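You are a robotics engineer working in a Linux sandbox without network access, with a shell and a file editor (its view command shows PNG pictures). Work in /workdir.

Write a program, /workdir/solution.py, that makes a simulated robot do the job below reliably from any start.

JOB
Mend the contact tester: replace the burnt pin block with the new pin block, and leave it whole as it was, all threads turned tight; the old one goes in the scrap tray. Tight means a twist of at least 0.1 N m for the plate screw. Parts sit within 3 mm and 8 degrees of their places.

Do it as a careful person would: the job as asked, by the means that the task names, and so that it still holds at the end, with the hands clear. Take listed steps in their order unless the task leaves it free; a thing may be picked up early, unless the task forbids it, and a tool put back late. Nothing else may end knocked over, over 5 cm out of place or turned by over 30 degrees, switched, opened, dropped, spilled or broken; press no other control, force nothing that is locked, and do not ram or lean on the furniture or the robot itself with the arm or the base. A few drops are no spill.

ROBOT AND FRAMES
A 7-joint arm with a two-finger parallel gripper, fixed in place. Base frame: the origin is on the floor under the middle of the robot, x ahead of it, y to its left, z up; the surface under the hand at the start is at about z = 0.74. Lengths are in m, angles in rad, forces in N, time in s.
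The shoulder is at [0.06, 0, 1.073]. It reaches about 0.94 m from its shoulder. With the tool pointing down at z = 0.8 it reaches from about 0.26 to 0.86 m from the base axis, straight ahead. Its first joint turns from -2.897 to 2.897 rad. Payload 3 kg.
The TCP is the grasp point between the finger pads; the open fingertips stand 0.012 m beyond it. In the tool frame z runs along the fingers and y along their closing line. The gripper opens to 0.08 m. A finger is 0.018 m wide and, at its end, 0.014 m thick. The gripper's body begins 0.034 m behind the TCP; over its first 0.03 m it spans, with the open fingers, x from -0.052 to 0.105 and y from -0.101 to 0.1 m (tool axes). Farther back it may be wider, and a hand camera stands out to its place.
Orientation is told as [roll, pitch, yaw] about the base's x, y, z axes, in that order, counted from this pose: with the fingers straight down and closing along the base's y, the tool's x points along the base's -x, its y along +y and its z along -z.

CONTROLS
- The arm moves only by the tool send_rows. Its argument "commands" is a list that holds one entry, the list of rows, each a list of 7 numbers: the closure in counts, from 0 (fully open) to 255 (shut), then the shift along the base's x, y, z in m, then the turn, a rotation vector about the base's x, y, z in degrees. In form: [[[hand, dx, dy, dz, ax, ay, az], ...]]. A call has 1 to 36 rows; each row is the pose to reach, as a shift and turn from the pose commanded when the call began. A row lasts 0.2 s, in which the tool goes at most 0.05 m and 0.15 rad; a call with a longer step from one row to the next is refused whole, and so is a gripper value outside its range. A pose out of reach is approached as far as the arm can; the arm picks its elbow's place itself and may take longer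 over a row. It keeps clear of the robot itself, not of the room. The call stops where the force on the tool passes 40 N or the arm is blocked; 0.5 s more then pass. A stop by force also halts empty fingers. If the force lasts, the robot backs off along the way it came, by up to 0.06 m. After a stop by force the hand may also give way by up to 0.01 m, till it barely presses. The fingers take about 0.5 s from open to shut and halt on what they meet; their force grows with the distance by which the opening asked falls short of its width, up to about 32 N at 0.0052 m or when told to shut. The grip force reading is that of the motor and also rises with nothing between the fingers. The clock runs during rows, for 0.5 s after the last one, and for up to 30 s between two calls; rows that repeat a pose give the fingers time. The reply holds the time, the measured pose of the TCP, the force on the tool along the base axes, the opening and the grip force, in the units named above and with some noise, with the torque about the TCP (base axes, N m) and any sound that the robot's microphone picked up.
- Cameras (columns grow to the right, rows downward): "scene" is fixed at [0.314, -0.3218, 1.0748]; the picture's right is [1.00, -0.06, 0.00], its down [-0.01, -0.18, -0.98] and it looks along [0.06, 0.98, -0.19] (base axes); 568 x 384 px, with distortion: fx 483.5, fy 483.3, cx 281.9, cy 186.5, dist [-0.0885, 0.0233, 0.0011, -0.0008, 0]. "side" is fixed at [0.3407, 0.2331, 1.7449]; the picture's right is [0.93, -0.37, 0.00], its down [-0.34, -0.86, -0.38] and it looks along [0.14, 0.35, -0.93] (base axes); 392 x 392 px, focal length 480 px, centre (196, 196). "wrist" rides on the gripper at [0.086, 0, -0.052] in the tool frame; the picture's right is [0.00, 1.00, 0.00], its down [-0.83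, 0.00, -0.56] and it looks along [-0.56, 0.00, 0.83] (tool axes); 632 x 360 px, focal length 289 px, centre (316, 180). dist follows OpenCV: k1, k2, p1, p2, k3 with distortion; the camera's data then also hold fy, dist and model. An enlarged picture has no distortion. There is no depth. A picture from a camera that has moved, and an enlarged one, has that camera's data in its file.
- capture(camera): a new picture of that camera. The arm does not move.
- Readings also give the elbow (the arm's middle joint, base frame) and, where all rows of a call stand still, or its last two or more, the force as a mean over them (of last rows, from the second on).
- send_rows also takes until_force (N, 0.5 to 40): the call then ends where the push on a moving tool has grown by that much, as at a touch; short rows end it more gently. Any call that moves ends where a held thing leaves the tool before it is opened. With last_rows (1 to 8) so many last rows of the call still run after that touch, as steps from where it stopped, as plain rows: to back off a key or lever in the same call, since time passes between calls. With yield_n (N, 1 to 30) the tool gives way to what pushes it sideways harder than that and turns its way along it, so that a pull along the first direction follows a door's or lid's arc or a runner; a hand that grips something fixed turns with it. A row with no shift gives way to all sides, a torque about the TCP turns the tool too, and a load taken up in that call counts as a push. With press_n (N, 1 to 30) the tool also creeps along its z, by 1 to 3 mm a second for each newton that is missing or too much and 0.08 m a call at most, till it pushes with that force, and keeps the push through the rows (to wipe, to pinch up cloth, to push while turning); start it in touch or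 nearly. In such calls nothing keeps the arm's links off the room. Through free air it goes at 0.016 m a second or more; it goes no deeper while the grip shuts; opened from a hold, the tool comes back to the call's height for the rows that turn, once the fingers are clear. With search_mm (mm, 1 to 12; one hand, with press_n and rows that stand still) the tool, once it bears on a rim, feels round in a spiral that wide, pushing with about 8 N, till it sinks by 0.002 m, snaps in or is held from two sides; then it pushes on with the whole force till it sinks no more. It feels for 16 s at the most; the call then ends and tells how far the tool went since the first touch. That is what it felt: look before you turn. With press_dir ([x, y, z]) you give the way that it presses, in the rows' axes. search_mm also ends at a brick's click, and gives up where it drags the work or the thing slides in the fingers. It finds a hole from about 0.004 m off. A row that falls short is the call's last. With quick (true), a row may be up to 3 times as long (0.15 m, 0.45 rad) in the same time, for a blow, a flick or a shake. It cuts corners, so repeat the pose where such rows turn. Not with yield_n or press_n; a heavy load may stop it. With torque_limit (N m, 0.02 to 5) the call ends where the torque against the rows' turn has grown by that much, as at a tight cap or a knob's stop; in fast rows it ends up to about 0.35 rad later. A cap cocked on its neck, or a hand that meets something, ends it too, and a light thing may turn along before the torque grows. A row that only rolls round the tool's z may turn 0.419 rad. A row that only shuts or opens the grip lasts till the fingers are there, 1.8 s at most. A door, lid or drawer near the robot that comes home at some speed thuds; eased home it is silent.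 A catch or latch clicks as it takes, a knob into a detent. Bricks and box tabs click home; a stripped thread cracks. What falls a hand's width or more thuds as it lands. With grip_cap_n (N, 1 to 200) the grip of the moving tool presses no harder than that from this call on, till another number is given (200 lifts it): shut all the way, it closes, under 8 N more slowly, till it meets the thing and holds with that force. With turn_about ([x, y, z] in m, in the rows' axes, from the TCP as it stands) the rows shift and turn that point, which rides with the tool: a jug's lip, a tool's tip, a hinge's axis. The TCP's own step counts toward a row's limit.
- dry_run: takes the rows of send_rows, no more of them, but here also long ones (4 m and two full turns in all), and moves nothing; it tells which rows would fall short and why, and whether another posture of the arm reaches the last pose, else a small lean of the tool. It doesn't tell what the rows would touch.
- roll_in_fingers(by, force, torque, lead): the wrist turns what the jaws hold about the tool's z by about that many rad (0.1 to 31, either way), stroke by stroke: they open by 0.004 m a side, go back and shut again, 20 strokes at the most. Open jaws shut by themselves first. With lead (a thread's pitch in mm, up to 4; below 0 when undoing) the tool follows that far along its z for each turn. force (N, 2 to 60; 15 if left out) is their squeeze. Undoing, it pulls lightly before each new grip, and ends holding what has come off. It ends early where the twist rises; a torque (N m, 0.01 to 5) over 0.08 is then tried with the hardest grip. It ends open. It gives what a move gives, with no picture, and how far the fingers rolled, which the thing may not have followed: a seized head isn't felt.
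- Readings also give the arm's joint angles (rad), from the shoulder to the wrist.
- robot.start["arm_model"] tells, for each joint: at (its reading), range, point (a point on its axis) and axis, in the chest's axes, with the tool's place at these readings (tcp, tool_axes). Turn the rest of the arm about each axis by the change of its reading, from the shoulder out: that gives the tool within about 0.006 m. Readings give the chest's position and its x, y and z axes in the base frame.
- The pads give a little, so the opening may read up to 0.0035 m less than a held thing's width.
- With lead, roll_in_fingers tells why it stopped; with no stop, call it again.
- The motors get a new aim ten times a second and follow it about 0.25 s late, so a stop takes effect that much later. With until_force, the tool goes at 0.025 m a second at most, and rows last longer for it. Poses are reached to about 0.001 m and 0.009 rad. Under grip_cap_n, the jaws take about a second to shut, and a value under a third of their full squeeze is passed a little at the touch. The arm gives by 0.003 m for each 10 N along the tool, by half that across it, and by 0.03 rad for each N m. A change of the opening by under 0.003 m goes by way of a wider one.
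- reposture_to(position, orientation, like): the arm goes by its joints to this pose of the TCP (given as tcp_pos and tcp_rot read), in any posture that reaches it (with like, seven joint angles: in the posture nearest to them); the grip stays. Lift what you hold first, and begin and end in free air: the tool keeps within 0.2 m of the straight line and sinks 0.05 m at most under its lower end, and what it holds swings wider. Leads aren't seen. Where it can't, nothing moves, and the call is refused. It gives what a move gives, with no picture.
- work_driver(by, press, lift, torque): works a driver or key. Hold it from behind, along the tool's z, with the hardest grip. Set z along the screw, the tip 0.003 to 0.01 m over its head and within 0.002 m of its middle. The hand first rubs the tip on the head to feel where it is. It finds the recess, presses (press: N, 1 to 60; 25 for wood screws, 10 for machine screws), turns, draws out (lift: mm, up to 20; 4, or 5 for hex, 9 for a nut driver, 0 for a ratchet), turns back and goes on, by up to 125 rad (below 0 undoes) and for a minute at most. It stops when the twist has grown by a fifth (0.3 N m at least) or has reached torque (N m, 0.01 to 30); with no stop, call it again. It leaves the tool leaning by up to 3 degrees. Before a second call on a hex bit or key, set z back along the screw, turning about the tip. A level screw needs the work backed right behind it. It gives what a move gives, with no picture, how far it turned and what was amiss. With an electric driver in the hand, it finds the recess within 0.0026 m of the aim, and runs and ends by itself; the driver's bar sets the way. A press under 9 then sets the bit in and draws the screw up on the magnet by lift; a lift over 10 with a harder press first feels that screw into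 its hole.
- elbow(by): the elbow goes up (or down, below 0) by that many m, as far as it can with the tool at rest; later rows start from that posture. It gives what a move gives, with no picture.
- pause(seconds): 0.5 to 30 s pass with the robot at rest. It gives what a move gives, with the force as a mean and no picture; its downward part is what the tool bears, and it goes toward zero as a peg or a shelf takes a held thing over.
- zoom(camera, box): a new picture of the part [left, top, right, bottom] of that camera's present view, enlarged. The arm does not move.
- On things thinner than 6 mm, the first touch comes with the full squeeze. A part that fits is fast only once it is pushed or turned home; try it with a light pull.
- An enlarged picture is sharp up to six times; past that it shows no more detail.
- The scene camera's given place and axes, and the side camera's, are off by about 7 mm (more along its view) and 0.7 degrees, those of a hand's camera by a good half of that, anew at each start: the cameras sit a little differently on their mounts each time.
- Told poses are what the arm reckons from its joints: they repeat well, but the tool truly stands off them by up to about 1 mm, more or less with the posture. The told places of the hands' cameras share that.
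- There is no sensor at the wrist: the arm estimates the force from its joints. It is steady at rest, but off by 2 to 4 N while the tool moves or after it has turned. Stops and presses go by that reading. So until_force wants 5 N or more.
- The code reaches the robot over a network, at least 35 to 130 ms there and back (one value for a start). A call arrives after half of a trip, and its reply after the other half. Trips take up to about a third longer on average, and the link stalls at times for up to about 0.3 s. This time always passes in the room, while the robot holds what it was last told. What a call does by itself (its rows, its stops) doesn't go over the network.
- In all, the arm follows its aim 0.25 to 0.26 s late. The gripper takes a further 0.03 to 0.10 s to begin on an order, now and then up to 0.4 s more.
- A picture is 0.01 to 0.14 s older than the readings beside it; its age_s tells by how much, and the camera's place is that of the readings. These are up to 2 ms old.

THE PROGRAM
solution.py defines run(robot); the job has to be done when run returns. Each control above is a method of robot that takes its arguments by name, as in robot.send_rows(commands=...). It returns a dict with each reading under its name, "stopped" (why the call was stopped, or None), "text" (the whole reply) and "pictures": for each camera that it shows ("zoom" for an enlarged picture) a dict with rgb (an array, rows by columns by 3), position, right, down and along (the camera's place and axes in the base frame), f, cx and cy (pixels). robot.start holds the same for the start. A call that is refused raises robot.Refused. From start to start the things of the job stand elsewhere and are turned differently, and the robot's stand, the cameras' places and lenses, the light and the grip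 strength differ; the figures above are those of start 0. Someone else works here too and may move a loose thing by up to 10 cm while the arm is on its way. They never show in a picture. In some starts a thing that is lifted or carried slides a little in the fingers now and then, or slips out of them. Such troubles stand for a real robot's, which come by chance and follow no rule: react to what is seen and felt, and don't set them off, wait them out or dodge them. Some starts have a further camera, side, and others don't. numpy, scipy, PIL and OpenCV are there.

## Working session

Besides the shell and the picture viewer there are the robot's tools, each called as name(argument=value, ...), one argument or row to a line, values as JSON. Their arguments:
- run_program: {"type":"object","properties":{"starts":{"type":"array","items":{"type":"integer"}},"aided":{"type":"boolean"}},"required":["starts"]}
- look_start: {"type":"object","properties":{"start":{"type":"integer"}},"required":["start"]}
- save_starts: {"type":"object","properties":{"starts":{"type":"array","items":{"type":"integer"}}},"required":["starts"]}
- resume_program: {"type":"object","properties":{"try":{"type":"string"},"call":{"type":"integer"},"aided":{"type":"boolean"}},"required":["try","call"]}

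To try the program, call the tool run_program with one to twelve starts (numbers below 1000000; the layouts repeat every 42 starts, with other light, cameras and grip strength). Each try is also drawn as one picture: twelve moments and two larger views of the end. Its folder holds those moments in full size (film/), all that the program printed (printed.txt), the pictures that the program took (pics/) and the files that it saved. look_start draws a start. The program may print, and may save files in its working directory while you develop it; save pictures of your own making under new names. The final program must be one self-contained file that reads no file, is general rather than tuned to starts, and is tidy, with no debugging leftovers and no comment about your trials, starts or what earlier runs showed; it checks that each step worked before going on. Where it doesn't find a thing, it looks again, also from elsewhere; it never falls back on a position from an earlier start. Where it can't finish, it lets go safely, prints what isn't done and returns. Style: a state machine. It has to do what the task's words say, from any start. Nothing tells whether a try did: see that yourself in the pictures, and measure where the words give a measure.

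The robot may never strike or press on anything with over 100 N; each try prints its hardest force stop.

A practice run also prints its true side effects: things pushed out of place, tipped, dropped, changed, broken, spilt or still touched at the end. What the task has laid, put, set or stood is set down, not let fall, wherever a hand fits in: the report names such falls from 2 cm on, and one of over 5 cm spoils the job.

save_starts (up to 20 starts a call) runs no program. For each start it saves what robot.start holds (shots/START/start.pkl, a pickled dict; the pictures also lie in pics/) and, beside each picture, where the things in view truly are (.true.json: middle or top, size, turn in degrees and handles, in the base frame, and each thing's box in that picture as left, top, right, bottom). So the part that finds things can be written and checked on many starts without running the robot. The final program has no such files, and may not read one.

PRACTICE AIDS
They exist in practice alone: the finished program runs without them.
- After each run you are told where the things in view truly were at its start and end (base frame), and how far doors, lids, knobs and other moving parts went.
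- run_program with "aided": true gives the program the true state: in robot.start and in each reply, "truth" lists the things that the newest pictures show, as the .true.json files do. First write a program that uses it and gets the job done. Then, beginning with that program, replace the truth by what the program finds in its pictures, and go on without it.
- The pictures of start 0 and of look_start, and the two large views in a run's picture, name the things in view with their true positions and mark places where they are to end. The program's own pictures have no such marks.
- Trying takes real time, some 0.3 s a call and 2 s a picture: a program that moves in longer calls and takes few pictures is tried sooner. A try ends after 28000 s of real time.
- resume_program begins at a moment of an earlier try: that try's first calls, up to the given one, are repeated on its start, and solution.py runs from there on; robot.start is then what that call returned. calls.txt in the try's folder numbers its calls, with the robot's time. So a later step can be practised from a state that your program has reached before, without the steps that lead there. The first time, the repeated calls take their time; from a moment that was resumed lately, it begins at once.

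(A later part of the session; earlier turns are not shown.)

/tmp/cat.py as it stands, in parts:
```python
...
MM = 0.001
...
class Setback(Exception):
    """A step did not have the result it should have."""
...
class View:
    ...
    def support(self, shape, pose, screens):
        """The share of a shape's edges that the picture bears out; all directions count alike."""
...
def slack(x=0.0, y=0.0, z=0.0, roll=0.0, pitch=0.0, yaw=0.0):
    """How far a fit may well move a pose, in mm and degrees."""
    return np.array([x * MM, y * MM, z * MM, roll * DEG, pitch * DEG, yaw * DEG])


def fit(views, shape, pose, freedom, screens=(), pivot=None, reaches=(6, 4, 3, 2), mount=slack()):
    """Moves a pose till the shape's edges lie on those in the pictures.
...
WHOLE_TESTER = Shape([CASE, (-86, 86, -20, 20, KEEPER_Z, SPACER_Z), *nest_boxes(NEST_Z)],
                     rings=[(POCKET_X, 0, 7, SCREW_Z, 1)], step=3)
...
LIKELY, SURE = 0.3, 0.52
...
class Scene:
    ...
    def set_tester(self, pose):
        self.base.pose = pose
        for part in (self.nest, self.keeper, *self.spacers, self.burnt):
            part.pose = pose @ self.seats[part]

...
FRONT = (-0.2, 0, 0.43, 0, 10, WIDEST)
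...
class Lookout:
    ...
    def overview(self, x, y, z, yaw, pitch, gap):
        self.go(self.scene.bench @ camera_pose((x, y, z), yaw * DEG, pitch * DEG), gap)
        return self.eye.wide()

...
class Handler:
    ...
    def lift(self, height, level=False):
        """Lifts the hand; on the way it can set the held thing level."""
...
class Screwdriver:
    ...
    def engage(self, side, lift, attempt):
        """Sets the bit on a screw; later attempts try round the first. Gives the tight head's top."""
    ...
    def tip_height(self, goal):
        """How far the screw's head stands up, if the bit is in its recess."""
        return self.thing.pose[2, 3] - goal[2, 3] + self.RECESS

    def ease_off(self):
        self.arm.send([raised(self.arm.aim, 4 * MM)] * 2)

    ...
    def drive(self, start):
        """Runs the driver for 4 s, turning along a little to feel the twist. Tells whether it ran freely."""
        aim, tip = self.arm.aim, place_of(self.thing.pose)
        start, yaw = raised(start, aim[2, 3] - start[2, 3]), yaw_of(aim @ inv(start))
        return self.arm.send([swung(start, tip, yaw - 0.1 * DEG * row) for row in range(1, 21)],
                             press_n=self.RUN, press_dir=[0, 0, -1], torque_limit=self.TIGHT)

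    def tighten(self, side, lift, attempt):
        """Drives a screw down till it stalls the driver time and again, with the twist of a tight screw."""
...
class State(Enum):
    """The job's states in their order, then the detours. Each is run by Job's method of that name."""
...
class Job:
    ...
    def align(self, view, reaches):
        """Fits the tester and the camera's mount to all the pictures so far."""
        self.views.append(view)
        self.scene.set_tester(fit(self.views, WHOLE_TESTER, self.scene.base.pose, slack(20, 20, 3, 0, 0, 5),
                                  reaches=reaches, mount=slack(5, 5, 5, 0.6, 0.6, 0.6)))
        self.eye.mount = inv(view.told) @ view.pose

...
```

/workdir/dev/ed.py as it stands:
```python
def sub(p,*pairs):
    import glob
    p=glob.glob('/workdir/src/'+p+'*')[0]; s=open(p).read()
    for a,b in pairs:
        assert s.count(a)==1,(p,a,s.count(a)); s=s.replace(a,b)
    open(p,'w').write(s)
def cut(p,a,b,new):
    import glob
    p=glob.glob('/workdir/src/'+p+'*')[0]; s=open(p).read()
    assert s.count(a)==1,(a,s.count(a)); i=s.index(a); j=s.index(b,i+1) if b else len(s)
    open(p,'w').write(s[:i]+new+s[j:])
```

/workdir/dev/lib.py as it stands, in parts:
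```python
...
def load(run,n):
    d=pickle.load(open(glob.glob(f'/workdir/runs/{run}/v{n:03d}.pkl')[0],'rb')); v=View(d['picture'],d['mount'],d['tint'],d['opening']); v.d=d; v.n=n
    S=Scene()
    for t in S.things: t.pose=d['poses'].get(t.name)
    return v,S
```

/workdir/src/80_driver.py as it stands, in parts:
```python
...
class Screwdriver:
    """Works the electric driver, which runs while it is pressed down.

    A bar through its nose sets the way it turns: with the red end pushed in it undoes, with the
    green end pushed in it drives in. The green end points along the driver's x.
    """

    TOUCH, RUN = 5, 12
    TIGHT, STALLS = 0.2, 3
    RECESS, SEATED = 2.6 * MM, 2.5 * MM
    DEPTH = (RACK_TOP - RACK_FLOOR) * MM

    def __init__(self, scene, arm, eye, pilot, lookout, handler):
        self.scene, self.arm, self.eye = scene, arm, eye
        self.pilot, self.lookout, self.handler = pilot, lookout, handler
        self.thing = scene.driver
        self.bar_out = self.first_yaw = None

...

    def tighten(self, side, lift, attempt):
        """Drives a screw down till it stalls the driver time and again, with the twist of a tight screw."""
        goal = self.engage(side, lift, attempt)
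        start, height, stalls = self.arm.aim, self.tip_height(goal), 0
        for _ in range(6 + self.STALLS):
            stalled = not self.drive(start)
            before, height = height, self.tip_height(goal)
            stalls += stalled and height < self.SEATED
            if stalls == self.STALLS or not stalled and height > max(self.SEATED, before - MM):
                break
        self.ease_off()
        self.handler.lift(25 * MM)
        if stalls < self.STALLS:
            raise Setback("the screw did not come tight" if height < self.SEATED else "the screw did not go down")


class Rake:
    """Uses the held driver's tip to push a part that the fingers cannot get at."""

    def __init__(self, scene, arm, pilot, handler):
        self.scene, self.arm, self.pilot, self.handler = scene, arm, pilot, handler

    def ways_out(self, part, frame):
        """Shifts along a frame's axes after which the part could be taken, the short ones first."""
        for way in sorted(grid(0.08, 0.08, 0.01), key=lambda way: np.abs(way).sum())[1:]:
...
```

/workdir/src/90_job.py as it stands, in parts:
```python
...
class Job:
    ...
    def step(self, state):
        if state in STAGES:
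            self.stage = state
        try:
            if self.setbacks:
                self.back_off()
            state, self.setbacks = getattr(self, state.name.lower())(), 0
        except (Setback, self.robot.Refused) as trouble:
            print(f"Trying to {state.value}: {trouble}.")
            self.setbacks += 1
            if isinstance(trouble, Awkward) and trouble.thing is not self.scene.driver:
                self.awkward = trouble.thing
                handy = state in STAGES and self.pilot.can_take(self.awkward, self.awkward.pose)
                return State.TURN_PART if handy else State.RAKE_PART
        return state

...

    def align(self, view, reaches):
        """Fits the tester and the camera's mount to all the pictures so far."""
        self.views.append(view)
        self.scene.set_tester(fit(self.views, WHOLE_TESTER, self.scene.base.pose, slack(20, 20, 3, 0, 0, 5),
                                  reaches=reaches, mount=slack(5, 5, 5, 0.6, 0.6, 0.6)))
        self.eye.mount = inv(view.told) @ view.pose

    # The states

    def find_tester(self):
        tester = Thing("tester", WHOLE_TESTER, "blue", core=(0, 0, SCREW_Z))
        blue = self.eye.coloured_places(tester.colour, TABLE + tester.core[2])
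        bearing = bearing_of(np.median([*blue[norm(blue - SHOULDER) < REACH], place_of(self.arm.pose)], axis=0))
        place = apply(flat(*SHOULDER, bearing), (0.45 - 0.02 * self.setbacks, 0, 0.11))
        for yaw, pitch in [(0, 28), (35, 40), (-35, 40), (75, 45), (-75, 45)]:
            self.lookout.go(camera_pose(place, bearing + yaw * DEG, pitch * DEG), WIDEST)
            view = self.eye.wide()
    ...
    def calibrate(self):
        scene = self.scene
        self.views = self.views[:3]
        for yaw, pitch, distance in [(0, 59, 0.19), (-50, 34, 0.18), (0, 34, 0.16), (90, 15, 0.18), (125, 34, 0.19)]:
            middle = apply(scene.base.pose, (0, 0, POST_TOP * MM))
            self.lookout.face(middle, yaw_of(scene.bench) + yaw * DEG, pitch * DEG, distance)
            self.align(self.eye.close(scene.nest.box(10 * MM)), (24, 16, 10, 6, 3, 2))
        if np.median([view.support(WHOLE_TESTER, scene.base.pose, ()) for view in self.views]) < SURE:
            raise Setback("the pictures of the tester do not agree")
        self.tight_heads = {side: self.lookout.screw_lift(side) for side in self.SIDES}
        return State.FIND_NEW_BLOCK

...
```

```bash
cd /workdir/dev && python - <<'E'
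from ed import *
sub('90',('''    def align(self, view, reaches):
        """Fits the tester and the camera's mount to all the pictures so far."""
        self.views.append(view)
        self.scene.set_tester(fit(self.views, WHOLE_TESTER, self.scene.base.pose, slack(20, 20, 3, 0, 0, 5),
                                  reaches=reaches, mount=slack(5, 5, 5, 0.6, 0.6, 0.6)))
''','''    def align(self, view, reaches, sideways=0):
        """Fits the tester and the camera's mount to all the pictures so far.

        The mount may give sideways only once there are pictures from different sides.
        """
        self.views.append(view)
        self.scene.set_tester(fit(self.views, WHOLE_TESTER, self.scene.base.pose, slack(20, 20, 3, 0, 0, 5),
                                  reaches=reaches, mount=slack(sideways, 5, 5, 0.6, 0.6, 0.6)))
'''),
('''        self.views = self.views[:3]
        for yaw, pitch, distance in [(0, 59, 0.19), (-50, 34, 0.18), (0, 34, 0.16), (90, 15, 0.18), (125, 34, 0.19)]:
''','''        if self.setbacks:
            return self.start_afresh()
        for yaw, pitch, distance in [(-50, 34, 0.18), (0, 59, 0.19), (0, 34, 0.16), (90, 15, 0.18), (125, 34, 0.19)]:
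'''),
('''(24, 16, 10, 6, 3, 2))
        if np.median([view.support(WHOLE_TESTER, scene.base.pose, ()) for view in self.views]) < SURE:
''','''(24, 16, 10, 6, 3, 2), sideways=5)
        supports = [view.support(WHOLE_TESTER, scene.base.pose, ()) for view in self.views[1:]]
        if np.median(supports) < SURE or min(supports) < LIKELY:
'''),
('''    # The states
''','''    def start_afresh(self):
        self.lookout.overview(*FRONT)
        self.eye.mount = np.eye(4)
        for thing in self.scene.things:
            thing.pose = None
        return State.FIND_TESTER

    # The states
'''))
E
cd /workdir; cat dev/tw.py; for s in 025_53 025_56 025_8; do echo == $s; python dev/tw.py $s | tail -32; done
```

```text
import re,sys
for s in sys.argv[1:]:
    L=open('/workdir/runs/%s/log.txt'%s.replace('_','_start')).read().split('\n')
    i0=[i for i,l in enumerate(L) if 'STATE TAKE_APART' in l][0]
    for i in range(i0,len(L)-1):
        if 'press_n' in L[i]:
            m=re.match(r'\s*([\d.]+)\s+\[(.*?)\] (y\S+).*F \[(.*?)\] T([-\d.]+) o([\d.]+)(.*)',L[i+1])
            print(s,'dt%.1f'%(float(m[1])-float(L[i].split()[0])),re.sub(' +',' ',m[2]),m[3],'F',re.sub(' +',' ',m[4]),'T',m[5],m[7].strip()[:48])
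        if re.search('HOLD elec|SCREW_LIFT|TIP_H|SETBACK',L[i]): print('   ',re.sub(' +',' ',L[i])[:100])
== 025_53
025_53 dt5.8  71.6 0.6 290.9 y103.1 F 0.8 1.6 7.8 T 0.02 
     744.5 TIP_HEIGHT ('2.41', '[73.1 0.8 91.8] y-76.8 l[ 0.2 -0.3]', 0.02) cpu0.0
025_53 dt4.5  71.6 0.4 288.2 y101.7 F -2.1 2.3 -0.4 T 0.14 stopped in row 18: the torque grew by the amount
     749.0 TIP_HEIGHT ('-0.30', '[72.4 0.3 89.1] y-78.2 l[ 0.1 -0.1]', 0.14) cpu0.0
025_53 dt5.9  71.1 1.2 285.4 y100.2 F 0.3 0.6 4.3 T -0.14 
     754.9 TIP_HEIGHT ('-3.08', '[73. 3.1 86.3] y-79.7 l[ 0.6 -0.4]', -0.14) cpu0.0
025_53 dt2.2  70.9 0.7 283.7 y100.4 F 0.9 2.5 0.8 T 0.03 stopped in row 6: the force on the tool passed i
     757.1 TIP_HEIGHT ('-4.79', '[72.8 0.5 84.6] y-79.5 l[ 0.1 -0.4]', 0.03) cpu0.0
025_53 dt1.3  70.9 1.2 283.7 y100.6 F  0.2 2.1 -0.9 T -0.11 stopped in row 4: the torque grew by the amount 
     758.4 TIP_HEIGHT ('-4.79', '[72.8 1.5 84.6] y-79.3 l[ 0.2 -0.4]', -0.11) cpu0.0
025_53 dt1.7  70.7 1.2 283.2 y101.1 F -1.6 1.7 3.1 T -0.03 stopped in row 5: the torque grew by the amount 
     760.1 TIP_HEIGHT ('-5.29', '[72.6 2.7 84.1] y-78.8 l[ 0.5 -0.4]', -0.03) cpu0.0
     767.4 HOLD electric driver [-0.7 0.1 -4.1] [0.1 0. 0.1] origin [-0.7 -0.4 -4.1]
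025_53 dt1.8 -72. 0.3 291.3 y120.0 F  1.2 -1. 3.  T -0.01 
     772.8 TIP_HEIGHT ('6.92', '[-72. 0.1 96.3] y-60.0 l[-0.2 0. ]', -0.01) cpu0.0
025_53 dt4.3 -72.8 -0.7 288.  y118.6 F -0.8 -2.2 -0.4 T -0.16 stopped in row 17: the torque grew by the amount
     777.1 TIP_HEIGHT ('3.62', '[-74. -0.8 93. ] y-61.4 l[-0.2 0.4]', -0.16) cpu0.0
025_53 dt1.3 -71.8 0.2 287.4 y118.6 F -0.8 -2.7 -1.4 T -0.12 stopped in row 3: the torque grew by the amount 
     778.4 TIP_HEIGHT ('3.03', '[-74.1 -0.7 92.4] y-61.4 l[-0.4 0.7]', -0.12) cpu0.0
025_53 dt1.3 -71.9 0.3 287.1 y118.7 F  0.8 -3.2 -0.7 T 0.04 stopped in row 3: the torque grew by the amount 
     779.7 TIP_HEIGHT ('2.72', '[-73.2 0.4 92.1] y-61.3 l[-0.1 0.4]', 0.04) cpu0.0
025_53 dt5.1 -71.6 1.5 283.  y116.9 F  2.5 -1.8 10.7 T 0.15 
     784.8 TIP_HEIGHT ('-1.38', '[-71.7 1.3 88. ] y-63.1 l[-0.2 0.1]', 0.15) cpu0.0
025_53 dt1.0 -72.1 1.2 281.7 y117.4 F  0.6 -1. 1.6 T -0.05 stopped in row 2: the torque grew by the amount 
     785.8 TIP_HEIGHT ('-2.68', '[-71.7 1.2 86.7] y-62.6 l[-0.1 -0. ]', -0.05) cpu0.0
025_53 dt1.4 -71.8 0.7 281.7 y118.4 F -0.5 -0.5 -0.6 T -0.05 stopped in row 5: the torque grew by the amount 
     787.2 TIP_HEIGHT ('-2.68', '[-71.9 1.4 86.7] y-61.6 l[0.1 0.1]', -0.05) cpu0.0
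025_53 dt2.0 -73. 1.7 281.5 y118.3 F  1. -3.4 -3.1 T -0.11 stopped in row 7: the torque grew by the amount 
     789.2 TIP_HEIGHT ('-2.88', '[-72.2 2.5 86.5] y-61.7 l[ 0.1 -0.2]', -0.11) cpu0.0
025_53 dt2.3 -71.9 0.4 281.  y118.5 F -0.1 -2.6 -1.7 T 0.12 stopped in row 7: the torque grew by the amount 
     791.5 TIP_HEIGHT ('-3.38', '[-71.7 1.4 86. ] y-61.4 l[ 0.2 -0. ]', 0.12) cpu0.0
     800.9 HOLD electric driver [ 0. -0. -1.5] [-0.1 -0.5 -0. ] origin [-1.7 0.2 -1.5]
== 025_56
     328.8 SETBACK the first spacer is no longer in the fingers
     767.7 HOLD electric driver [ 1.5 -0.2 -0.6] [-0.1 -0.2 -0.1] origin [ 0.8 -0. -0.6]
025_56 dt1.7  71.5 1.2 295.8 y105.1 F  0.8 -1. 2.6 T 0.00 
     773.5 TIP_HEIGHT ('7.46', '[71.8 -0.2 96.9] y-74.8 l[-0. 0.1]', 0.0) cpu0.0
025_56 dt4.6  72. 1.4 290.9 y103.1 F  0.2 -0.1 7.  T -0.01 
     778.1 TIP_HEIGHT ('2.57', '[72.1 -0.1 92. ] y-76.9 l[-0. 0.1]', -0.01) cpu0.0
025_56 dt2.0  70.7 0.9 288.8 y103.5 F  1.3 -0.9 -2.5 T -0.01 stopped in row 7: the torque grew by the amount 
     780.1 TIP_HEIGHT ('0.46', '[71.6 0.5 89.9] y-76.4 l[ 0.3 -0.1]', -0.01) cpu0.0
025_56 dt5.5  71.4 1.8 283.2 y101.7 F  0. -0.3 9.6 T -0.13 
     785.6 TIP_HEIGHT ('-5.14', '[72. 0.5 84.3] y-78.2 l[ 0. -0.]', -0.13) cpu0.0
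025_56 dt4.2  72.5 0.4 277.8 y100.9 F  1. -0.6 -3.1 T -0.07 stopped in row 14: the torque grew by the amount
     789.8 TIP_HEIGHT ('-10.54', '[72.2 -0.1 78.9] y-79.0 l[0.2 0.2]', -0.07) cpu0.0
025_56 dt1.9  72.3 2.2 276.9 y101.3 F  1. 0.1 -4.9 T -0.07 stopped in row 7: the torque grew by the amount 
     791.7 TIP_HEIGHT ('-11.44', '[72.6 1.8 78. ] y-78.6 l[0.3 0.1]', -0.07) cpu0.0
025_56 dt3.1  71.9 1.8 276.1 y100.4 F  0.4 0.3 -0.7 T -0.13 stopped in row 10: the force on the tool passed 
     794.8 TIP_HEIGHT ('-12.24', '[71.5 1.7 77.2] y-79.5 l[0.4 0.3]', -0.13) cpu0.0
     802.1 HOLD electric driver [ -2.4 -0.1 -13.3] [-0. 1. -0.] origin [ 1.2 -0. -13.4]
025_56 dt1.8 -71.5 -0.9 282.3 y119.8 F 0. 0.4 2.4 T 0.03 
     807.9 TIP_HEIGHT ('7.37', '[-72.2 0.9 96.8] y-60.1 l[0.3 0.2]', 0.03) cpu0.0
025_56 dt4.6 -71.4 -0.6 277.2 y117.9 F -0.8 -1.6 7.6 T 0.04 
     812.5 TIP_HEIGHT ('2.27', '[-71.9 0.9 91.7] y-62.0 l[0.2 0.1]', 0.04) cpu0.0
025_56 dt1.7 -71.6 -1.3 275.5 y117.5 F  0.5 0.4 -2.1 T 0.01 stopped in row 6: the force on the tool passed i
     814.2 TIP_HEIGHT ('0.57', '[-71.9 0.8 90. ] y-62.4 l[0.4 0.1]', 0.01) cpu0.0
025_56 dt3.6 -71.3 -0.4 275.4 y116.4 F  0. 0.4 -1.7 T -0.05 stopped in row 13: the force on the tool passed 
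     817.8 TIP_HEIGHT ('0.47', '[-72.2 1.3 89.9] y-63.5 l[0.3 0.3]', -0.05) cpu0.0
025_56 dt2.0 -71.3 -0.7 276.4 y116.3 F -0.2 -0.1 3.  T -0.05 stopped in row 5: the torque grew by the amount 
     819.8 TIP_HEIGHT ('1.47', '[-71.9 1.2 90.9] y-63.7 l[0.3 0.2]', -0.05) cpu0.0
025_56 dt1.3 -71.3 -0.6 275.5 y116.8 F  0.4 0.5 -3.9 T -0.04 stopped in row 4: the torque grew by the amount 
     821.1 TIP_HEIGHT ('0.57', '[-71.9 1.3 90. ] y-63.1 l[0.3 0.2]', -0.04) cpu0.0
     830.7 HOLD electric driver [0.2 0.1 0. ] [-0.1 -0.1 -0. ] origin [-0.2 0.3 0. ]
== 025_8
     598.6 SETBACK the keeper plate does not go down to its place
     815.8 HOLD electric driver [ 0.9 -0.2 -1.7] [-0.1 -0.1 -0. ] origin [ 0.4 0.1 -1.6]
025_8 dt1.7  70.8 0.9 294.6 y105.0 F 1.3 0.7 1.9 T -0.03 
     821.1 TIP_HEIGHT ('7.34', '[72.1 -0.2 96.7] y-75.0 l[ 0.1 -0.2]', -0.03) cpu0.0
025_8 dt5.4  70. 1.4 287.5 y103.6 F 3.1 0.9 6.3 T 0.15 
     826.5 TIP_HEIGHT ('0.24', '[71.9 1.1 89.6] y-76.4 l[ 0.3 -0.4]', 0.15) cpu0.0
025_8 dt5.4  71.5 1.2 283.9 y101.1 F 0.7 2. 5.7 T 0.26 
     831.9 TIP_HEIGHT ('-3.36', '[71.3 -0.6 86. ] y-78.9 l[-0.1 0.2]', 0.26) cpu0.0
025_8 dt0.8  72.1 1.1 283.4 y101.0 F  0.5 0.5 -2.9 T -0.08 stopped in row 2: the torque grew by the amount 
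     832.7 TIP_HEIGHT ('-3.85', '[71.1 -1.1 85.6] y-78.9 l[-0.2 0.4]', -0.08) cpu0.0
025_8 dt3.1  70.1 1.2 282.  y100.5 F  0.6 1.4 -0.5 T 0.10 stopped in row 11: the torque grew by the amount
     835.8 TIP_HEIGHT ('-5.26', '[71.2 0.7 84.1] y-79.5 l[ 0.3 -0.2]', 0.1) cpu0.0
025_8 dt2.3  70. 1.5 280.8 y100.5 F  0.2 -0.8 -0.7 T 0.14 stopped in row 9: the torque grew by the amount 
     838.1 TIP_HEIGHT ('-6.47', '[70.8 0.9 82.9] y-79.5 l[ 0.3 -0.1]', 0.14) cpu0.0
025_8 dt2.3  70. 1.9 280.3 y100.5 F  1.9 0.7 -1.  T 0.14 stopped in row 9: the torque grew by the amount 
     840.4 TIP_HEIGHT ('-6.97', '[70.3 2. 82.4] y-79.5 l[0.5 0. ]', 0.14) cpu0.0
     847.3 HOLD electric driver [-3.1 -0.2 -7.8] [ 0.3 1.6 -0.1] origin [ 2.4 -1.2 -9. ]
025_8 dt1.8 -72.1 0.2 287.6 y120.1 F  0.2 -0.4 1.9 T 0.15 
     854.0 TIP_HEIGHT ('8.54', '[-71.2 0.1 97.9] y-59.8 l[ 0. -0.1]', 0.15) cpu0.0
025_8 dt6.1 -72.5 -0.3 282.2 y118.0 F 1.7 1.1 7.6 T 0.30 
     860.1 TIP_HEIGHT ('3.14', '[-71.4 0.5 92.5] y-61.9 l[ 0.3 -0.2]', 0.3) cpu0.0
025_8 dt1.6 -72.2 0.8 280.1 y118.4 F -0.3 1.7 -2.7 T 0.12 stopped in row 5: the torque grew by the amount 
     861.7 TIP_HEIGHT ('1.04', '[-71.8 0.9 90.4] y-61.4 l[0.1 0. ]', 0.12) cpu0.0
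025_8 dt1.8 -73.2 1.1 279.5 y118.9 F -1.8 -1. -5.1 T 0.14 stopped in row 5: the torque grew by the amount 
     863.5 TIP_HEIGHT ('0.45', '[-72.7 2.7 89.8] y-61.0 l[ 0.5 -0. ]', 0.14) cpu0.0
025_8 dt6.2 -72.4 -0.2 277.3 y116.7 F -1.4 2. 9.3 T 0.13 
     869.7 TIP_HEIGHT ('-1.75', '[-70.9 1.4 87.7] y-63.2 l[ 0.5 -0.3]', 0.13) cpu0.0
025_8 dt2.0 -72. 0.9 278.3 y116.1 F -0.4 -1.1 7.1 T 0.05 stopped in row 7: the torque grew by the amount 
     871.7 TIP_HEIGHT ('-0.76', '[-71. 1. 88.6] y-63.8 l[ 0.1 -0.2]', 0.05) cpu0.0
025_8 dt1.2 -71.5 0.7 277.2 y116.7 F  0.4 -0.1 3.2 T 0.28 stopped in row 3: the torque grew by the amount 
     872.9 TIP_HEIGHT ('-1.86', '[-70.7 0.9 87.5] y-63.2 l[ 0.1 -0.1]', 0.28) cpu0.0
     882.8 HOLD electric driver [-0.9 0.3 -1.9] [-0.2 0.1 0.1] origin [-0.5 1.1 -2. ]
```

```bash
cd /workdir; for d in runs/02[456]_start*; do echo -n "$(basename $d): "; grep -E "SCREW_(LIFT|HEAD)" $d/log.txt | sed -E 's/.*SCREW_(LIFT|HEAD) //; s/ cpu.*//; s/ +/ /g' | tr '\n' ';'; echo; done; cat dev/x4.py; cat dev/mk.py; cat dev/x3.py
```

```text
024_start10: -0.00015005748735308355;-0.00043856733053637686;0.005396611733295975;0.005612927330927664;-0.00020967677802041784;-8.145441831541866e-05;
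024_start18: -0.0002568396610683754;9.095032897787902e-05;0.006265260202908074;0.006484426597490267;0.00010598474468903607;0.0005734328986277681;
024_start37: 7.681271199644346e-05;-0.00024072213703529854;0.005855538762400414;0.006326728955792227;
024_start38: 0.0005297211553850767;0.00018171231881647376;0.005775798612034255;0.006076381133429565;
024_start5: 0.0004905659448903865;0.0005066266871281977;0.005901242369360404;0.006257877567025005;0.0007675218864107158;0.0015627521612666673;
024_start6: 6.788159618598133e-05;0.0002212950854303397;0.006091521726190097;0.0063713525289513795;
024_start8: 0.0003943864074957837;-0.00011354424105025629;0.00424813238578714;0.006534040484541648;4.169027653277979e-05;0.00011272916016646928;
024_start9: -0.00021174496812348398;9.651331211779635e-06;
025_start37: 
025_start38: [72.2 1.3 87.7];[-71.8 1.7 87.3];[72.2 0.1 94.2];[-71.4 0.3 94. ];[72.6 0.4 93.9];[-71.4 0.2 94. ];[72.5 1.4 87.3];[-71.7 1.8 86.6];
025_start53: [72.4 0.6 87.8];[-72. 2. 86.8];[72.8 0.4 93.5];[-70.9 0.6 94. ];[73.1 0.6 93.6];[-70.8 0.7 93.6];[73. 2.2 86.5];[-71.1 1.3 87.5];
025_start54: [72.2 0.8 87.8];[-71.6 0.5 87.7];[72.1 0.6 94.3];[-72. 0. 94.1];[72.1 0.3 94.3];[-71.8 0.6 94.1];[71.9 0.8 87.8];[-71.8 0.6 87.9];
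025_start55: [72. 0.5 88.1];[-71.8 1. 87.6];[72.6 -0.2 94.3];[-71.2 -0.1 94.2];[72.3 0.1 94.4];[-71.8 -0.2 94.4];[72.5 1.1 87.6];[-71.6 1.1 87.6];
025_start56: [72.3 0.7 87.7];[-71.9 0.6 87.9];[71.9 -0.5 94.7];[-72. -0.4 94.8];[71.8 0.3 94.3];[-72.4 -0.1 94.7];[72. -0.1 88.2];[-72.1 1.5 87. ];
025_start57: [72.2 0.6 87.8];[-71.8 0.7 87.9];[72.6 -0.1 94.3];[-71.6 -1.1 94.9];[72.4 -0. 94.2];[-71.7 0.4 93.8];[72.4 0.6 87.7];[-71.5 0.4 87.9];
025_start59: [72.2 0.9 87.5];[-71.9 0.7 87.6];[72.2 0.3 93.9];[-72.6 -0.1 93.5];[68. 4.6 94.1];[-72.3 0.3 93.7];[72.4 0.7 93.6];[-71.9 0.4 93.8];[72.2 0.9 87.4];[-72.1 2.2 86.2];
025_start6: [71.9 -0.3 88.5];[-72. 1.2 87.5];[72.3 0.3 93.8];[-71.9 -0. 94.1];
025_start61: [72.6 1.1 87.4];[-71.7 2.2 86.4];[71.8 0.8 93. ];[-71.8 -0.4 93.8];[68.3 1.5 94.1];[-72. 0.5 93.5];[72. 1.5 92.7];[-71.9 1.2 92.7];[72.4 1.8 86.7];[-72.7 1.5 86.6];
025_start63: [72.2 0.4 87.8];[-71.8 0.5 87.8];[72.2 0.9 93.4];[-71.7 -0.5 94.1];[68.7 -2. 94.3];[-72. 0.6 93.5];[72.1 0.5 93.5];[-71.7 0.4 93.7];[72. 1.4 87.1];[-71.8 0.6 87.7];
025_start8: [72.2 0.4 87.7];[-71.8 0.6 87.8];[72.6 0.2 93.6];[-71.9 -0.1 94. ];[69.2 1.2 96.2];[-75.1 0.6 95.6];[72.2 0.7 93.3];[-72. 0.2 94. ];[72.1 1.6 87. ];[-71.8 1.1 87.2];
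026_start17: 
026_start21: 
026_start5: 
026_start8: 

def _scr(j, tag):
    o = []
    for t in _TR[0] or []:
        if t['name'] == 'plate screw': o.append('%s t%s y%s' % (apply(inv(j.scene.base.pose), t['centre']) / MM, t['tilt'], t['yaw']))
    _log('TRUE', tag, *sorted(o))
_od = Screwdriver.drive
def _drive(s, start):
    r = _od(s, start); _J[0].robot.capture(camera='scene'); _scr(_J[0], (s.arm.stopped or 'free')[11:28]); return r
Screwdriver.drive = _drive
Screwdriver.STALLS = 4
_oh = Lookout.screw_head
def _head(s, side): r = _oh(s, side); _scr(_J[0], 'head'); return r
Lookout.screw_head = _head
def x_lean(x, y):
    old, n = Handler.stir, []
    def stir(s, hand):
        n.append(1)
        if len(n) > 1: return old(s, hand)
        off = s.scene.base.pose[:3, :3] @ [x * MM, y * MM, 0]
        s.arm.follow([shift(*off) @ raised(hand, 5 * MM)], .02); s.arm.feel(shift(*off) @ raised(hand, -MM), 8, creep=.01); s.arm.follow([raised(hand, -MM)], .01)
    Handler.stir = stir
# mk.py x3.py 37=nest 6=tight ... -> dev/x.py with EXP chosen by the start's scene camera
import sys,pickle,numpy as np
keys={}
for a in sys.argv[2:]:
    s,n=a.split('='); d=pickle.load(open(f'/workdir/shots/{s}/start.pkl','rb'))
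    keys[tuple(np.round(d['pictures']['scene']['position'],3).tolist())]=n
open('/workdir/dev/x.py','w').write(open(sys.argv[1]).read()+'''
_run0 = run
def run(robot):
    p = np.array(robot.start['pictures']['scene']['position'])
    for k, n in %r.items():
        if norm(p - k) < 0.002: print('EXPERIMENT', n); eval('x_' + n)
    _run0(robot)
'''%keys)

def _screws(j, tag):
    p = j.robot.start['pictures']['scene']
    j.robot.capture(camera='scene'); o = []
    for t in _TR[0] or []:
        if t['name'] in ('plate screw', 'nest plate'):
            o.append('%s %s t%s' % (t['name'][:1], apply(inv(j.scene.base.pose), t['centre']) / MM, t['tilt']))
    _log('SCREWS', tag, *sorted(o))
    return [t for t in _TR[0] or [] if t['name'] == 'plate screw' and (t['tilt'] > 9 or t['centre'][2] > .8305)]
def x_nest(way):
    Job.find_new_block = lambda s: State.UNDO_SCREWS
    def go(j):
        S, arm, H = j.scene, j.arm, j.handler
        goal = S.base.pose @ S.seats[S.nest]
        H.take(S.nest, [(0, goal)]); j.lookout.check_hold()
        at = lambda x, y, z: goal @ shift(x * MM, y * MM, z * MM) @ inv(arm.hold)
        def down(x, y, z0, z1): arm.send([at(x, y, z) for z in np.arange(z0, z1 - .01, -1.0)])
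        def spiral(z, r):
            n = 24; a = np.arange(1, n + 1) * np.pi / 4; rr = r * np.minimum(np.arange(1, n + 1) / 3, np.linspace(1.15, 0, n)).clip(0, 1)
            arm.send([at(q * np.cos(b), q * np.sin(b), z) for q, b in zip(rr, a)])
        def up(): arm.follow([at(0, 0, 20)], 0.02)
        k = 0
        for off, wig in [(0, 0), (1, 0), (1.6, 0), (2.2, 2.5), (2.2, 0), (2.8, 2.5), (2.8, 1.5), (2.8, 0), (3.5, 2.5), (3.5, 0)]:
            k += 1; x, y = off * np.cos(way * k), off * np.sin(way * k)
            arm.follow([at(x, y, 13)], 0.03); down(x, y, 13, 8 if wig else 7)
            _screws(j, 'off %.1f' % off)
            arm.follow([at(0, 0, 8 if wig else 7)], 0.01)
            if wig: spiral(8, wig)
            down(0, 0, 7, 1)
            bad = _screws(j, ' seated wig %.1f' % wig)
            for wig in (0, 2.5, 3.5):
                if bad:
                    up(); _screws(j, '  lifted'); arm.follow([at(0, 0, 13)], 0.03); down(0, 0, 13, 8)
                    if wig: spiral(8, wig)
                    down(0, 0, 7, 1); bad = _screws(j, '  again wig %.1f' % wig)
            up()
        down(0, 0, 20, 0); H.let_go(.072)
        return State.DONE
    Job.set_to_drive = go
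def x_tight():
    Job.find_new_block = lambda s: State.UNDO_SCREWS
    def undo(self, side, lift, attempt):
        goal = self.engage(side, lift, attempt); h = self.tip_height(goal)
        for _ in range(6):
            self.arm.press(self.RUN, 4)
            if self.tip_height(goal) > h + MM: break
        self.ease_off(); self.handler.lift(25 * MM)
    Screwdriver.undo = undo
    def cl(s):
        s.measure_lifts(); s.robot.capture(camera='scene'); print([(t['centre'], t['yaw']) for t in _TR[0] if t['name'] == 'plate screw']); return State.TIGHTEN_SCREWS
    Job.check_loose = cl
    old = Screwdriver.drive
    def drive(s, start):
        r = old(s, start); _J[0].robot.capture(camera='scene'); _log('YAWS', r, [(t['centre'][2], t['yaw']) for t in _TR[0] if t['name'] == 'plate screw']); return r
    Screwdriver.drive = drive
    def _rd(s): s.driver.put_back(s.driver.first_yaw); s.measure_lifts(); return State.DONE
    Job.return_driver = _rd
def x_drop(name, share, until='TAKE_APART'):
    old, done = Arm.follow, []
    def follow(s, w, speed):
        if s.held and name in s.held.name and not done and norm(place_of(w[-1]) - place_of(s.pose)) > .05:
            done.append(1); old(s, [*w[:-1], between(([s.pose] + w)[-2], w[-1], [share])[0]], speed)
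            s.robot.send_rows(commands=[[[int(255 * (1 - (s.opening + .004) / .08)), 0, 0, 0, 0, 0, 0]] * 2]); _log('DROPPED')
        return old(s, w, speed)
    Arm.follow = follow
```

```bash
cd /workdir; cat dev/x5.py; for s in 17 21 5 8; do echo == $s; grep -E "TRUE" runs/026_start$s/log.txt | tail -32 | cut -c1-170; done | head -120
```

```text
def x_lead(seed):
    Job.find_new_block = lambda s: State.UNDO_SCREWS
    Lookout.screw_head = lambda s, side: np.array([0, 0, 6 * MM * (not _J[0].to_undo)])
    def go(j):
        S, arm, H = j.scene, j.arm, j.handler; R = np.random.default_rng(seed)
        goal = S.base.pose @ S.seats[S.nest]
        H.take(S.nest, [(0, goal)])
        at = lambda x, y, z: goal @ shift(x * MM, y * MM, z * MM) @ inv(arm.hold)
        for k in range(7):
            arm.follow([at(0, 0, 25)], 0.03); j.lookout.check_hold()
            for off, r in product((0, 1.2), (0, .8, 1.5)):
                a = R.uniform(0, 7); x, y = off * np.cos(a), off * np.sin(a)
                arm.follow([at(x, y, 14)], 0.02)
                if r: arm.feel(at(x, y, 10.7), 8); H.wriggle(at(x, y, 8.2), r * MM, .12 * MM)
                arm.feel(at(x, y, 7.2), 8, creep=.01)
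                j.robot.capture(camera='wrist'); T = _TR[0]
                n = [t for t in T if t['name'] == 'nest plate'][0]
                _log('TRIAL', off, r, *['%d,%d,%d' % (np.sign(apply(inv(goal), t['centre'])[0]), round((t['centre'][2] - n['centre'][2]) / MM), t['tilt']) for t in T if t['name'] == 'plate screw'])
                arm.feel(at(x, y, 14), 12, creep=0)
        H.lift(.04)
        return State.TAKE_APART
    Job.set_to_drive = go
    old = Job.take_apart
    def ta(j):
        S, arm, H = j.scene, j.arm, j.handler; R = np.random.default_rng(seed)
        if j.to_remove[0] is not S.keeper: return old(j)
        goal = S.base.pose @ S.seats[S.keeper]
        j.lookout.know(S.keeper)
        if not arm.held: H.take(S.keeper, [(0, goal)])
        at = lambda x, y, z: goal @ shift(x * MM, y * MM, z * MM) @ inv(arm.hold)
        for k in range(10):
            j.lookout.check_hold()
            a = R.uniform(0, 7); x, y = .7 * np.cos(a), .7 * np.sin(a)
            arm.follow([at(x, y, 30)], 0.02); arm.feel(at(x, y, 2), 8, creep=.03); hs = [S.keeper.pose[2, 3] - goal[2, 3]]
            while hs[-1] > 4 * MM and len(hs) < 4:
                H.wriggle(at(x, y, 2), (.8, 1.5)[k % 2] * MM, .4 * MM); hs.append(S.keeper.pose[2, 3] - goal[2, 3])
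            _log('KEEP', k % 2, np.array(hs) / MM)
            H.lift(36 * MM - hs[-1])
        return State.DONE
    Job.take_apart = ta
== 17
== 21
== 5
== 8
```

```bash
cd /workdir; for s in 53 56 8 59; do echo == $s; grep -E "TRUE" runs/025_start$s/log.txt | sed -E 's/ +/ /g' | awk 'NR==1||NR>6' | cut -c1-130; done; ls runs/024_start5 | grep -v pkl; python - <<'E'
import pickle,glob
for r in ['024_start5','024_start18','024_start10']:
    fs=sorted(glob.glob(f'/workdir/runs/{r}/v*.pkl'))
    for f in (fs[8],fs[-4]):
        d=pickle.load(open(f,'rb')); print(r,[(t['name'],t['centre'],t['yaw']) for t in d['truth'] or [] if t['name'] in('plate screw','nest plate')])
E
```

```text
== 53
 36.1 TRUE head [-72. 1.3 82.9] t0 y-45.0 [72.3 1. 82.9] t0 y-45.0
 744.5 TRUE [-72. 1.3 88.9] t0 y170.0 [72.3 1. 83.9] t0 y63.0
 749.0 TRUE row 18: the torqu [-72. 1.3 88.9] t0 y170.0 [72.3 1. 82.9] t0 y-178.0
 754.9 TRUE [-72. 1.3 88.9] t0 y170.0 [72.3 1. 82.9] t0 y155.0
 757.1 TRUE row 6: the force [-72. 1.3 88.9] t0 y170.0 [72.3 1. 82.9] t0 y147.0
 758.4 TRUE row 4: the torque [-72. 1.3 88.9] t0 y170.0 [72.3 1. 82.9] t0 y146.0
 760.1 TRUE row 5: the torque [-72. 1.3 88.9] t0 y170.0 [72.3 1. 82.9] t0 y142.0
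 777.1 TRUE row 17: the torqu [-72. 1.3 85.9] t0 y59.0
 778.4 TRUE row 3: the torque [-72. 1.3 85.9] t0 y0.0
 779.7 TRUE row 3: the torque [-72. 1.3 84.9] t0 y-28.0
 784.8 TRUE [-72. 1.3 82.9] t0 y89.0
 785.8 TRUE row 2: the torque [-72. 1.3 82.9] t0 y78.0
 787.2 TRUE row 5: the torque [-72. 1.3 82.9] t0 y68.0
 789.2 TRUE row 7: the torque [-72. 1.3 82.9] t0 y66.0
 791.5 TRUE row 7: the torque [-72. 1.3 82.9] t0 y64.0
 844.9 TRUE head [-72. 1.3 82.9] t0 y64.0 [72.3 1. 82.9] t0 y142.0
 850.1 TRUE head [-72. 1.3 82.9] t0 y64.0
== 56
 37.5 TRUE head [-72.7 -0.7 82.1] t0 y-45.0 [70.1 -0.7 82.1] t0 y-45.0
 778.1 TRUE [-72.7 -0.7 88.1] t0 y-19.0 [70.1 -0.7 83.1] t0 y147.0
 780.1 TRUE row 7: the torque [-72.7 -0.7 88.1] t0 y-19.0 [70.1 -0.7 82.1] t0 y122.0
 785.6 TRUE [-72.7 -0.7 88.1] t0 y-19.0 [70.1 -0.7 82.1] t0 y97.0
 789.8 TRUE row 14: the torqu [-72.7 -0.7 88.1] t0 y-19.0 [70.1 -0.7 82.1] t0 y83.0
 791.7 TRUE row 7: the torque [-72.7 -0.7 88.1] t0 y-19.0 [70.1 -0.7 82.1] t0 y80.0
 794.8 TRUE row 10: the force [-72.7 -0.7 88.1] t0 y-19.0 [70.1 -0.7 82.1] t0 y73.0
 812.5 TRUE [-72.7 -0.7 83.1] t0 y-16.0
 814.2 TRUE row 6: the force [-72.7 -0.7 82.1] t0 y-45.0
 817.8 TRUE row 13: the force [-72.7 -0.7 82.1] t0 y-107.0
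 819.8 TRUE row 5: the torque [-72.7 -0.7 82.1] t0 y-112.0
 821.1 TRUE row 4: the torque [-72.7 -0.7 82.1] t0 y-114.0
 873.8 TRUE head [70.1 -0.7 82.1] t0 y73.0
 879.1 TRUE head [-72.7 -0.7 82.1] t0 y-114.0
== 8
 35.9 TRUE head [-73.1 0.2 81.3] t0 y-45.0 [71.2 0.2 81.3] t0 y-45.0
 785.2 TRUE head [-73.1 0.2 87.3] t0 y-136.0 [71.2 0.2 87.3] t0 y9.0
 790.2 TRUE head [-73.1 0.2 87.3] t0 y-136.0 [71.2 0.2 87.3] t0 y9.0
 826.5 TRUE [-73.1 0.2 87.3] t0 y-136.0 [71.2 0.2 81.3] t0 y-10.0
 831.9 TRUE [-73.1 0.2 87.3] t0 y-136.0 [71.2 0.2 81.3] t0 y-80.0
 832.7 TRUE row 2: the torque [-73.1 0.2 87.3] t0 y-136.0 [71.2 0.2 81.3] t0 y-81.0
 835.8 TRUE row 11: the torqu [-73.1 0.2 87.3] t0 y-136.0 [71.2 0.2 81.3] t0 y-94.0
 838.1 TRUE row 9: the torque [-73.1 0.2 87.3] t0 y-136.0 [71.2 0.2 81.3] t0 y-95.0
 840.4 TRUE row 9: the torque [-73.1 0.2 87.3] t0 y-136.0 [71.2 0.2 81.3] t0 y-101.0
 860.1 TRUE [-73.1 0.2 81.3] t0 y12.0
 861.7 TRUE row 5: the torque [-73.1 0.2 81.3] t0 y161.0
 863.5 TRUE row 5: the torque [-73.1 0.2 81.3] t0 y155.0
 869.7 TRUE [-73.1 0.2 81.3] t0 y126.0
 871.7 TRUE row 7: the torque [-73.1 0.2 81.3] t0 y119.0
 872.9 TRUE row 3: the torque [-73.1 0.2 81.3] t0 y117.0
 954.9 TRUE head [71.2 0.2 81.3] t0 y-101.0
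 960.0 TRUE head [-73.1 0.2 81.3] t0 y117.0
== 59
 36.1 TRUE head [-71.8 -1.1 80.7] t0 y-45.0 [72.4 -1.2 80.7] t0 y-45.0
 806.2 TRUE head [-71.8 -1.1 86.7] t0 y-27.0 [73.2 -0.5 86.7] t0 y9.0
 811.5 TRUE head [-71.8 -1.1 86.7] t0 y-27.0 [73.2 -0.5 86.7] t0 y9.0
 848.1 TRUE [-71.8 -1.1 86.7] t0 y-27.0 [72.4 -1.2 81.7] t0 y76.0
 854.0 TRUE [-71.8 -1.1 86.7] t0 y-27.0 [72.4 -1.2 80.7] t0 y-90.0
 858.7 TRUE [-71.8 -1.1 86.7] t0 y-27.0 [72.4 -1.2 80.7] t0 y-106.0
 862.8 TRUE row 18: the torqu [-71.8 -1.1 86.7] t0 y-27.0 [72.4 -1.2 80.7] t0 y-106.0
 867.9 TRUE row 20: the force [-71.8 -1.1 86.7] t0 y-27.0 [72.4 -1.2 80.7] t0 y-119.0
 869.9 TRUE row 7: the force [-71.8 -1.1 86.7] t0 y-27.0 [72.4 -1.2 80.7] t0 y-120.0
 871.2 TRUE row 3: the torque [-71.8 -1.1 86.7] t0 y-27.0 [72.4 -1.2 80.7] t0 y-121.0
 888.6 TRUE row 13: the torqu [-71.8 -1.1 81.7] t0 y97.0
 892.1 TRUE row 12: the torqu [-71.8 -1.1 80.7] t0 y-103.0
 893.9 TRUE row 6: the force [-71.8 -1.1 80.7] t0 y-106.0
 895.8 TRUE row 5: the force [-71.8 -1.1 80.7] t0 y-113.0
 949.4 TRUE head [72.4 -1.2 80.7] t0 y-121.0
 954.6 TRUE head [-71.8 -1.1 80.7] t0 y-113.0
calls.txt
film
film.png
log.txt
pics
printed.txt
solution.py
024_start5 [('nest plate', [0.549, 0.472, 0.831], -45.0), ('plate screw', [0.499, 0.523, 0.822], -45.0), ('plate screw', [0.6, 0.421, 0.822], -45.0)]
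024_start5 [('nest plate', [0.549, 0.472, 0.83], -45.0), ('plate screw', [0.499, 0.523, 0.822], 60.0)]
024_start18 [('nest plate', [0.514, 0.578, 0.831], -45.0), ('plate screw', [0.463, 0.629, 0.822], -45.0), ('plate screw', [0.565, 0.527, 0.822], -45.0)]
024_start18 [('nest plate', [0.514, 0.577, 0.83], -45.0), ('plate screw', [0.463, 0.629, 0.822], -176.0)]
024_start10 [('nest plate', [0.479, 0.542, 0.831], -45.0), ('plate screw', [0.428, 0.593, 0.822], -45.0), ('plate screw', [0.53, 0.491, 0.822], -45.0)]
024_start10 [('nest plate', [0.478, 0.543, 0.83], -45.0), ('plate screw', [0.428, 0.593, 0.822], 57.0)]
```

```bash
cd /workdir/dev && python - <<'E'
from ed import *
sub('80',('''    TIGHT, STALLS = 0.2, 3
''','''    TIGHT, STALLS = 0.2, 2
    START_TIME, FINISH_TIME = 0.7, 3.0
'''))
cut('80','    def tighten(self','class Rake','''    def tighten(self, side, lift, attempt):
        """Drives a screw down, and on for a while, till the twist of a tight screw stalls the driver."""
        arm, goal = self.arm, self.engage(side, lift, attempt)
        start, height, stalls, finishing = arm.aim, self.tip_height(goal), 0, 0.0
        for _ in range(14):
            before, began = height, arm.clock
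            stalled, height = not self.drive(start), self.tip_height(goal)
            if before < self.SEATED:
                stalls += stalled
                finishing += arm.clock - began - self.START_TIME
            tight = stalls >= self.STALLS and finishing > self.FINISH_TIME
            if tight or not stalled and height > max(self.SEATED, before - MM):
                break
        self.ease_off()
        self.handler.lift(25 * MM)
        if not tight:
            raise Setback("the screw did not come tight" if height < self.SEATED else "the screw did not go down")


''')
E
cd /workdir; ./L 025_6 | tail -50 | cut -c1-150; cd dev; cat show.py; python show.py 025_6 79 80 81 82
```

```text
 608.5 HOLD keeper plate [ 0.3 -0.2 -0.4] [0.1 0.4 0.2] origin [ 0.4 -0.2 -0.4]
 622.7 LOWER ('keeper plate', '[ 0.1 0. 55.7] y0.2 l[ 0.3 -0.3]')
 628.9 FIT 71 keeper plate 0.91 [ 0.8 0.3 56. ] y0.3 l[0. 0.]
 628.9 PUT_TOGETHER => STATE PUT_TOGETHER cpu11.3
 628.9 CHOOSE_GRASP (array([ 0. , 0. , 13.5]), (89.0), (0.0), (0.02, 0.034))
 633.6 FIT 72 first spacer 0.84 [ 180.8 -172.7 -0.7] y0.0 l[0. 0.]
 649.0 FIT 73 first spacer 0.78 [ 72. -0.1 125.2] y0.3 l[-0.6 -0.2]
 649.0 HOLD first spacer [-0.2 0. -0.9] [0.1 0.6 0. ] origin [-0. 0. -0.9]
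 660.0 LOWER ('first spacer', '[71.6 0.4 65. ] y0.3 l[0. 0.]')
 666.2 FIT 74 first spacer 0.89 [71.6 0. 64. ] y0.0 l[0. 0.]
 666.2 PUT_TOGETHER => STATE PUT_TOGETHER cpu1.0
 666.2 CHOOSE_GRASP (array([ 0. , 0. , 14.6]), (134.0), (7.0), (0.02, 0.034))
 670.1 FIT 75 second spacer 0.90 [-200.4 -108.8 -0.7] y0.0 l[0. 0.]
 685.2 FIT 76 second spacer 0.80 [-71.3 -0.3 125. ] y0.2 l[-0.4 -0.5]
 685.2 HOLD second spacer [ 0.3 -0.1 -1.2] [-0. 0.6 0. ] origin [ 0.5 -0.1 -1.2]
 696.3 LOWER ('second spacer', '[-72.6 0.2 64.6] y0.1 l[0. 0.1]')
 702.6 FIT 77 second spacer 0.93 [-72.5 -0.2 64. ] y0.0 l[0. 0.]
 702.6 PUT_TOGETHER => STATE PUT_TOGETHER cpu1.3
 702.6 CHOOSE_GRASP (array([-6. , 0. , 13.5]), (179.0), (0.0), (0.058, 0.07200000000000001))
 706.7 FIT 78 nest plate 0.76 [ 19.9 -150. -0.4] y-0.0 l[0. 0.]
 721.3 SETBACK the nest plate is no longer in the fingers
 735.5 RUN ('HUNT 0.70', '[ 19.8 -148.3 -0.8] y0.2 l[ 0.5 -0. ]') cpu9.2
 759.0 RIGHT_WAY_ROUND ('0.80', '[ 19.7 -148.4 -0.2] y0.2 l[ 0.3 -0. ]')
 759.0 CHOOSE_GRASP (array([-6. , 0. , 13.5]), (179.0), (0.0), (0.058, 0.07200000000000001))
 761.9 FIT 85 nest plate 0.76 [ 19.3 -148.5 -0.2] y0.3 l[ 0.3 -0. ]
 777.4 FIT 86 nest plate 0.76 [ 0.6 0.2 137.9] y-0.2 l[0. 0.1]
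 777.4 HOLD nest plate [ 0.3 -0.2 0.1] [-0.2 0.1 -0.1] origin [ 0.3 -0.1 0.1]
 798.8 FIT 87 nest plate 0.69 [-0.9 -0.6 94.2] y-0.4 l[ 0.1 -0.1]
 798.8 HOLD nest plate [0.1 0. 3.2] [0. 0.2 0.1] origin [0.1 0. 3.1]
 814.5 LOWER ('nest plate', '[-1.3 -0.7 78.3] y-0.0 l[-0.3 -0.1]') cpu1.0
 820.6 FIT 88 nest plate 0.72 [-0.7 -0.4 78. ] y0.1 l[0. 0.]
 820.6 PUT_TOGETHER => STATE CHECK_SCREWS cpu12.0
 826.3 FIT 89 plate screw 0.18 [ 72.5 -11.5 91. ] y0.0 l[0. 0.]
 828.7 FIT 90 plate screw 0.20 [ 72.3 -10.6 91. ] y0.0 l[0. 0.]
 828.7 SETBACK a plate screw is not to be seen
 831.0 FIT 91 plate screw 0.21 [ 72.6 -11.2 91. ] y0.0 l[0. 0.]
 833.4 FIT 92 plate screw 0.20 [ 72.2 -10.6 91. ] y0.0 l[0. 0.]
 833.4 SETBACK a plate screw is not to be seen
 835.7 FIT 93 plate screw 0.23 [ 72.4 -11.4 91. ] y0.0 l[0. 0.]
 838.1 FIT 94 plate screw 0.20 [ 72.5 -10.4 91. ] y0.0 l[0. 0.]
 838.1 SETBACK a plate screw is not to be seen
 840.4 FIT 95 plate screw 0.18 [ 72.7 -12.1 91. ] y0.0 l[0. 0.]
 842.8 FIT 96 plate screw 0.22 [ 72.2 -10.6 91. ] y0.0 l[0. 0.]
 842.8 SETBACK a plate screw is not to be seen
 845.1 FIT 97 plate screw 0.22 [ 72.6 -11.4 91. ] y0.0 l[0. 0.]
 847.5 FIT 98 plate screw 0.21 [ 72.4 -10.7 91. ] y0.0 l[0. 0.]
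 847.5 SETBACK a plate screw is not to be seen
 849.9 FIT 99 plate screw 0.24 [ 72.5 -11.3 91. ] y0.0 l[0. 0.]
 852.2 FIT 100 plate screw 0.22 [ 72.3 -10.6 91. ] y0.0 l[0. 0.]
 852.2 SETBACK a plate screw is not to be seen
from lib import *
# show.py run n n n ... [run n ...]; overlay = poses believed BEFORE the picture; negative n = no overlay
ims=[]
for a in sys.argv[1:]:
    if '_' in a or '*' in a: run=a.replace('_','_start'); continue
    v,S=load(run,abs(int(a))); ims.append(paint(v,S.bodies() if int(a)>0 else [],S.bodies(),run+' '+a))
sheet(ims,min(3,len(ims)))
```

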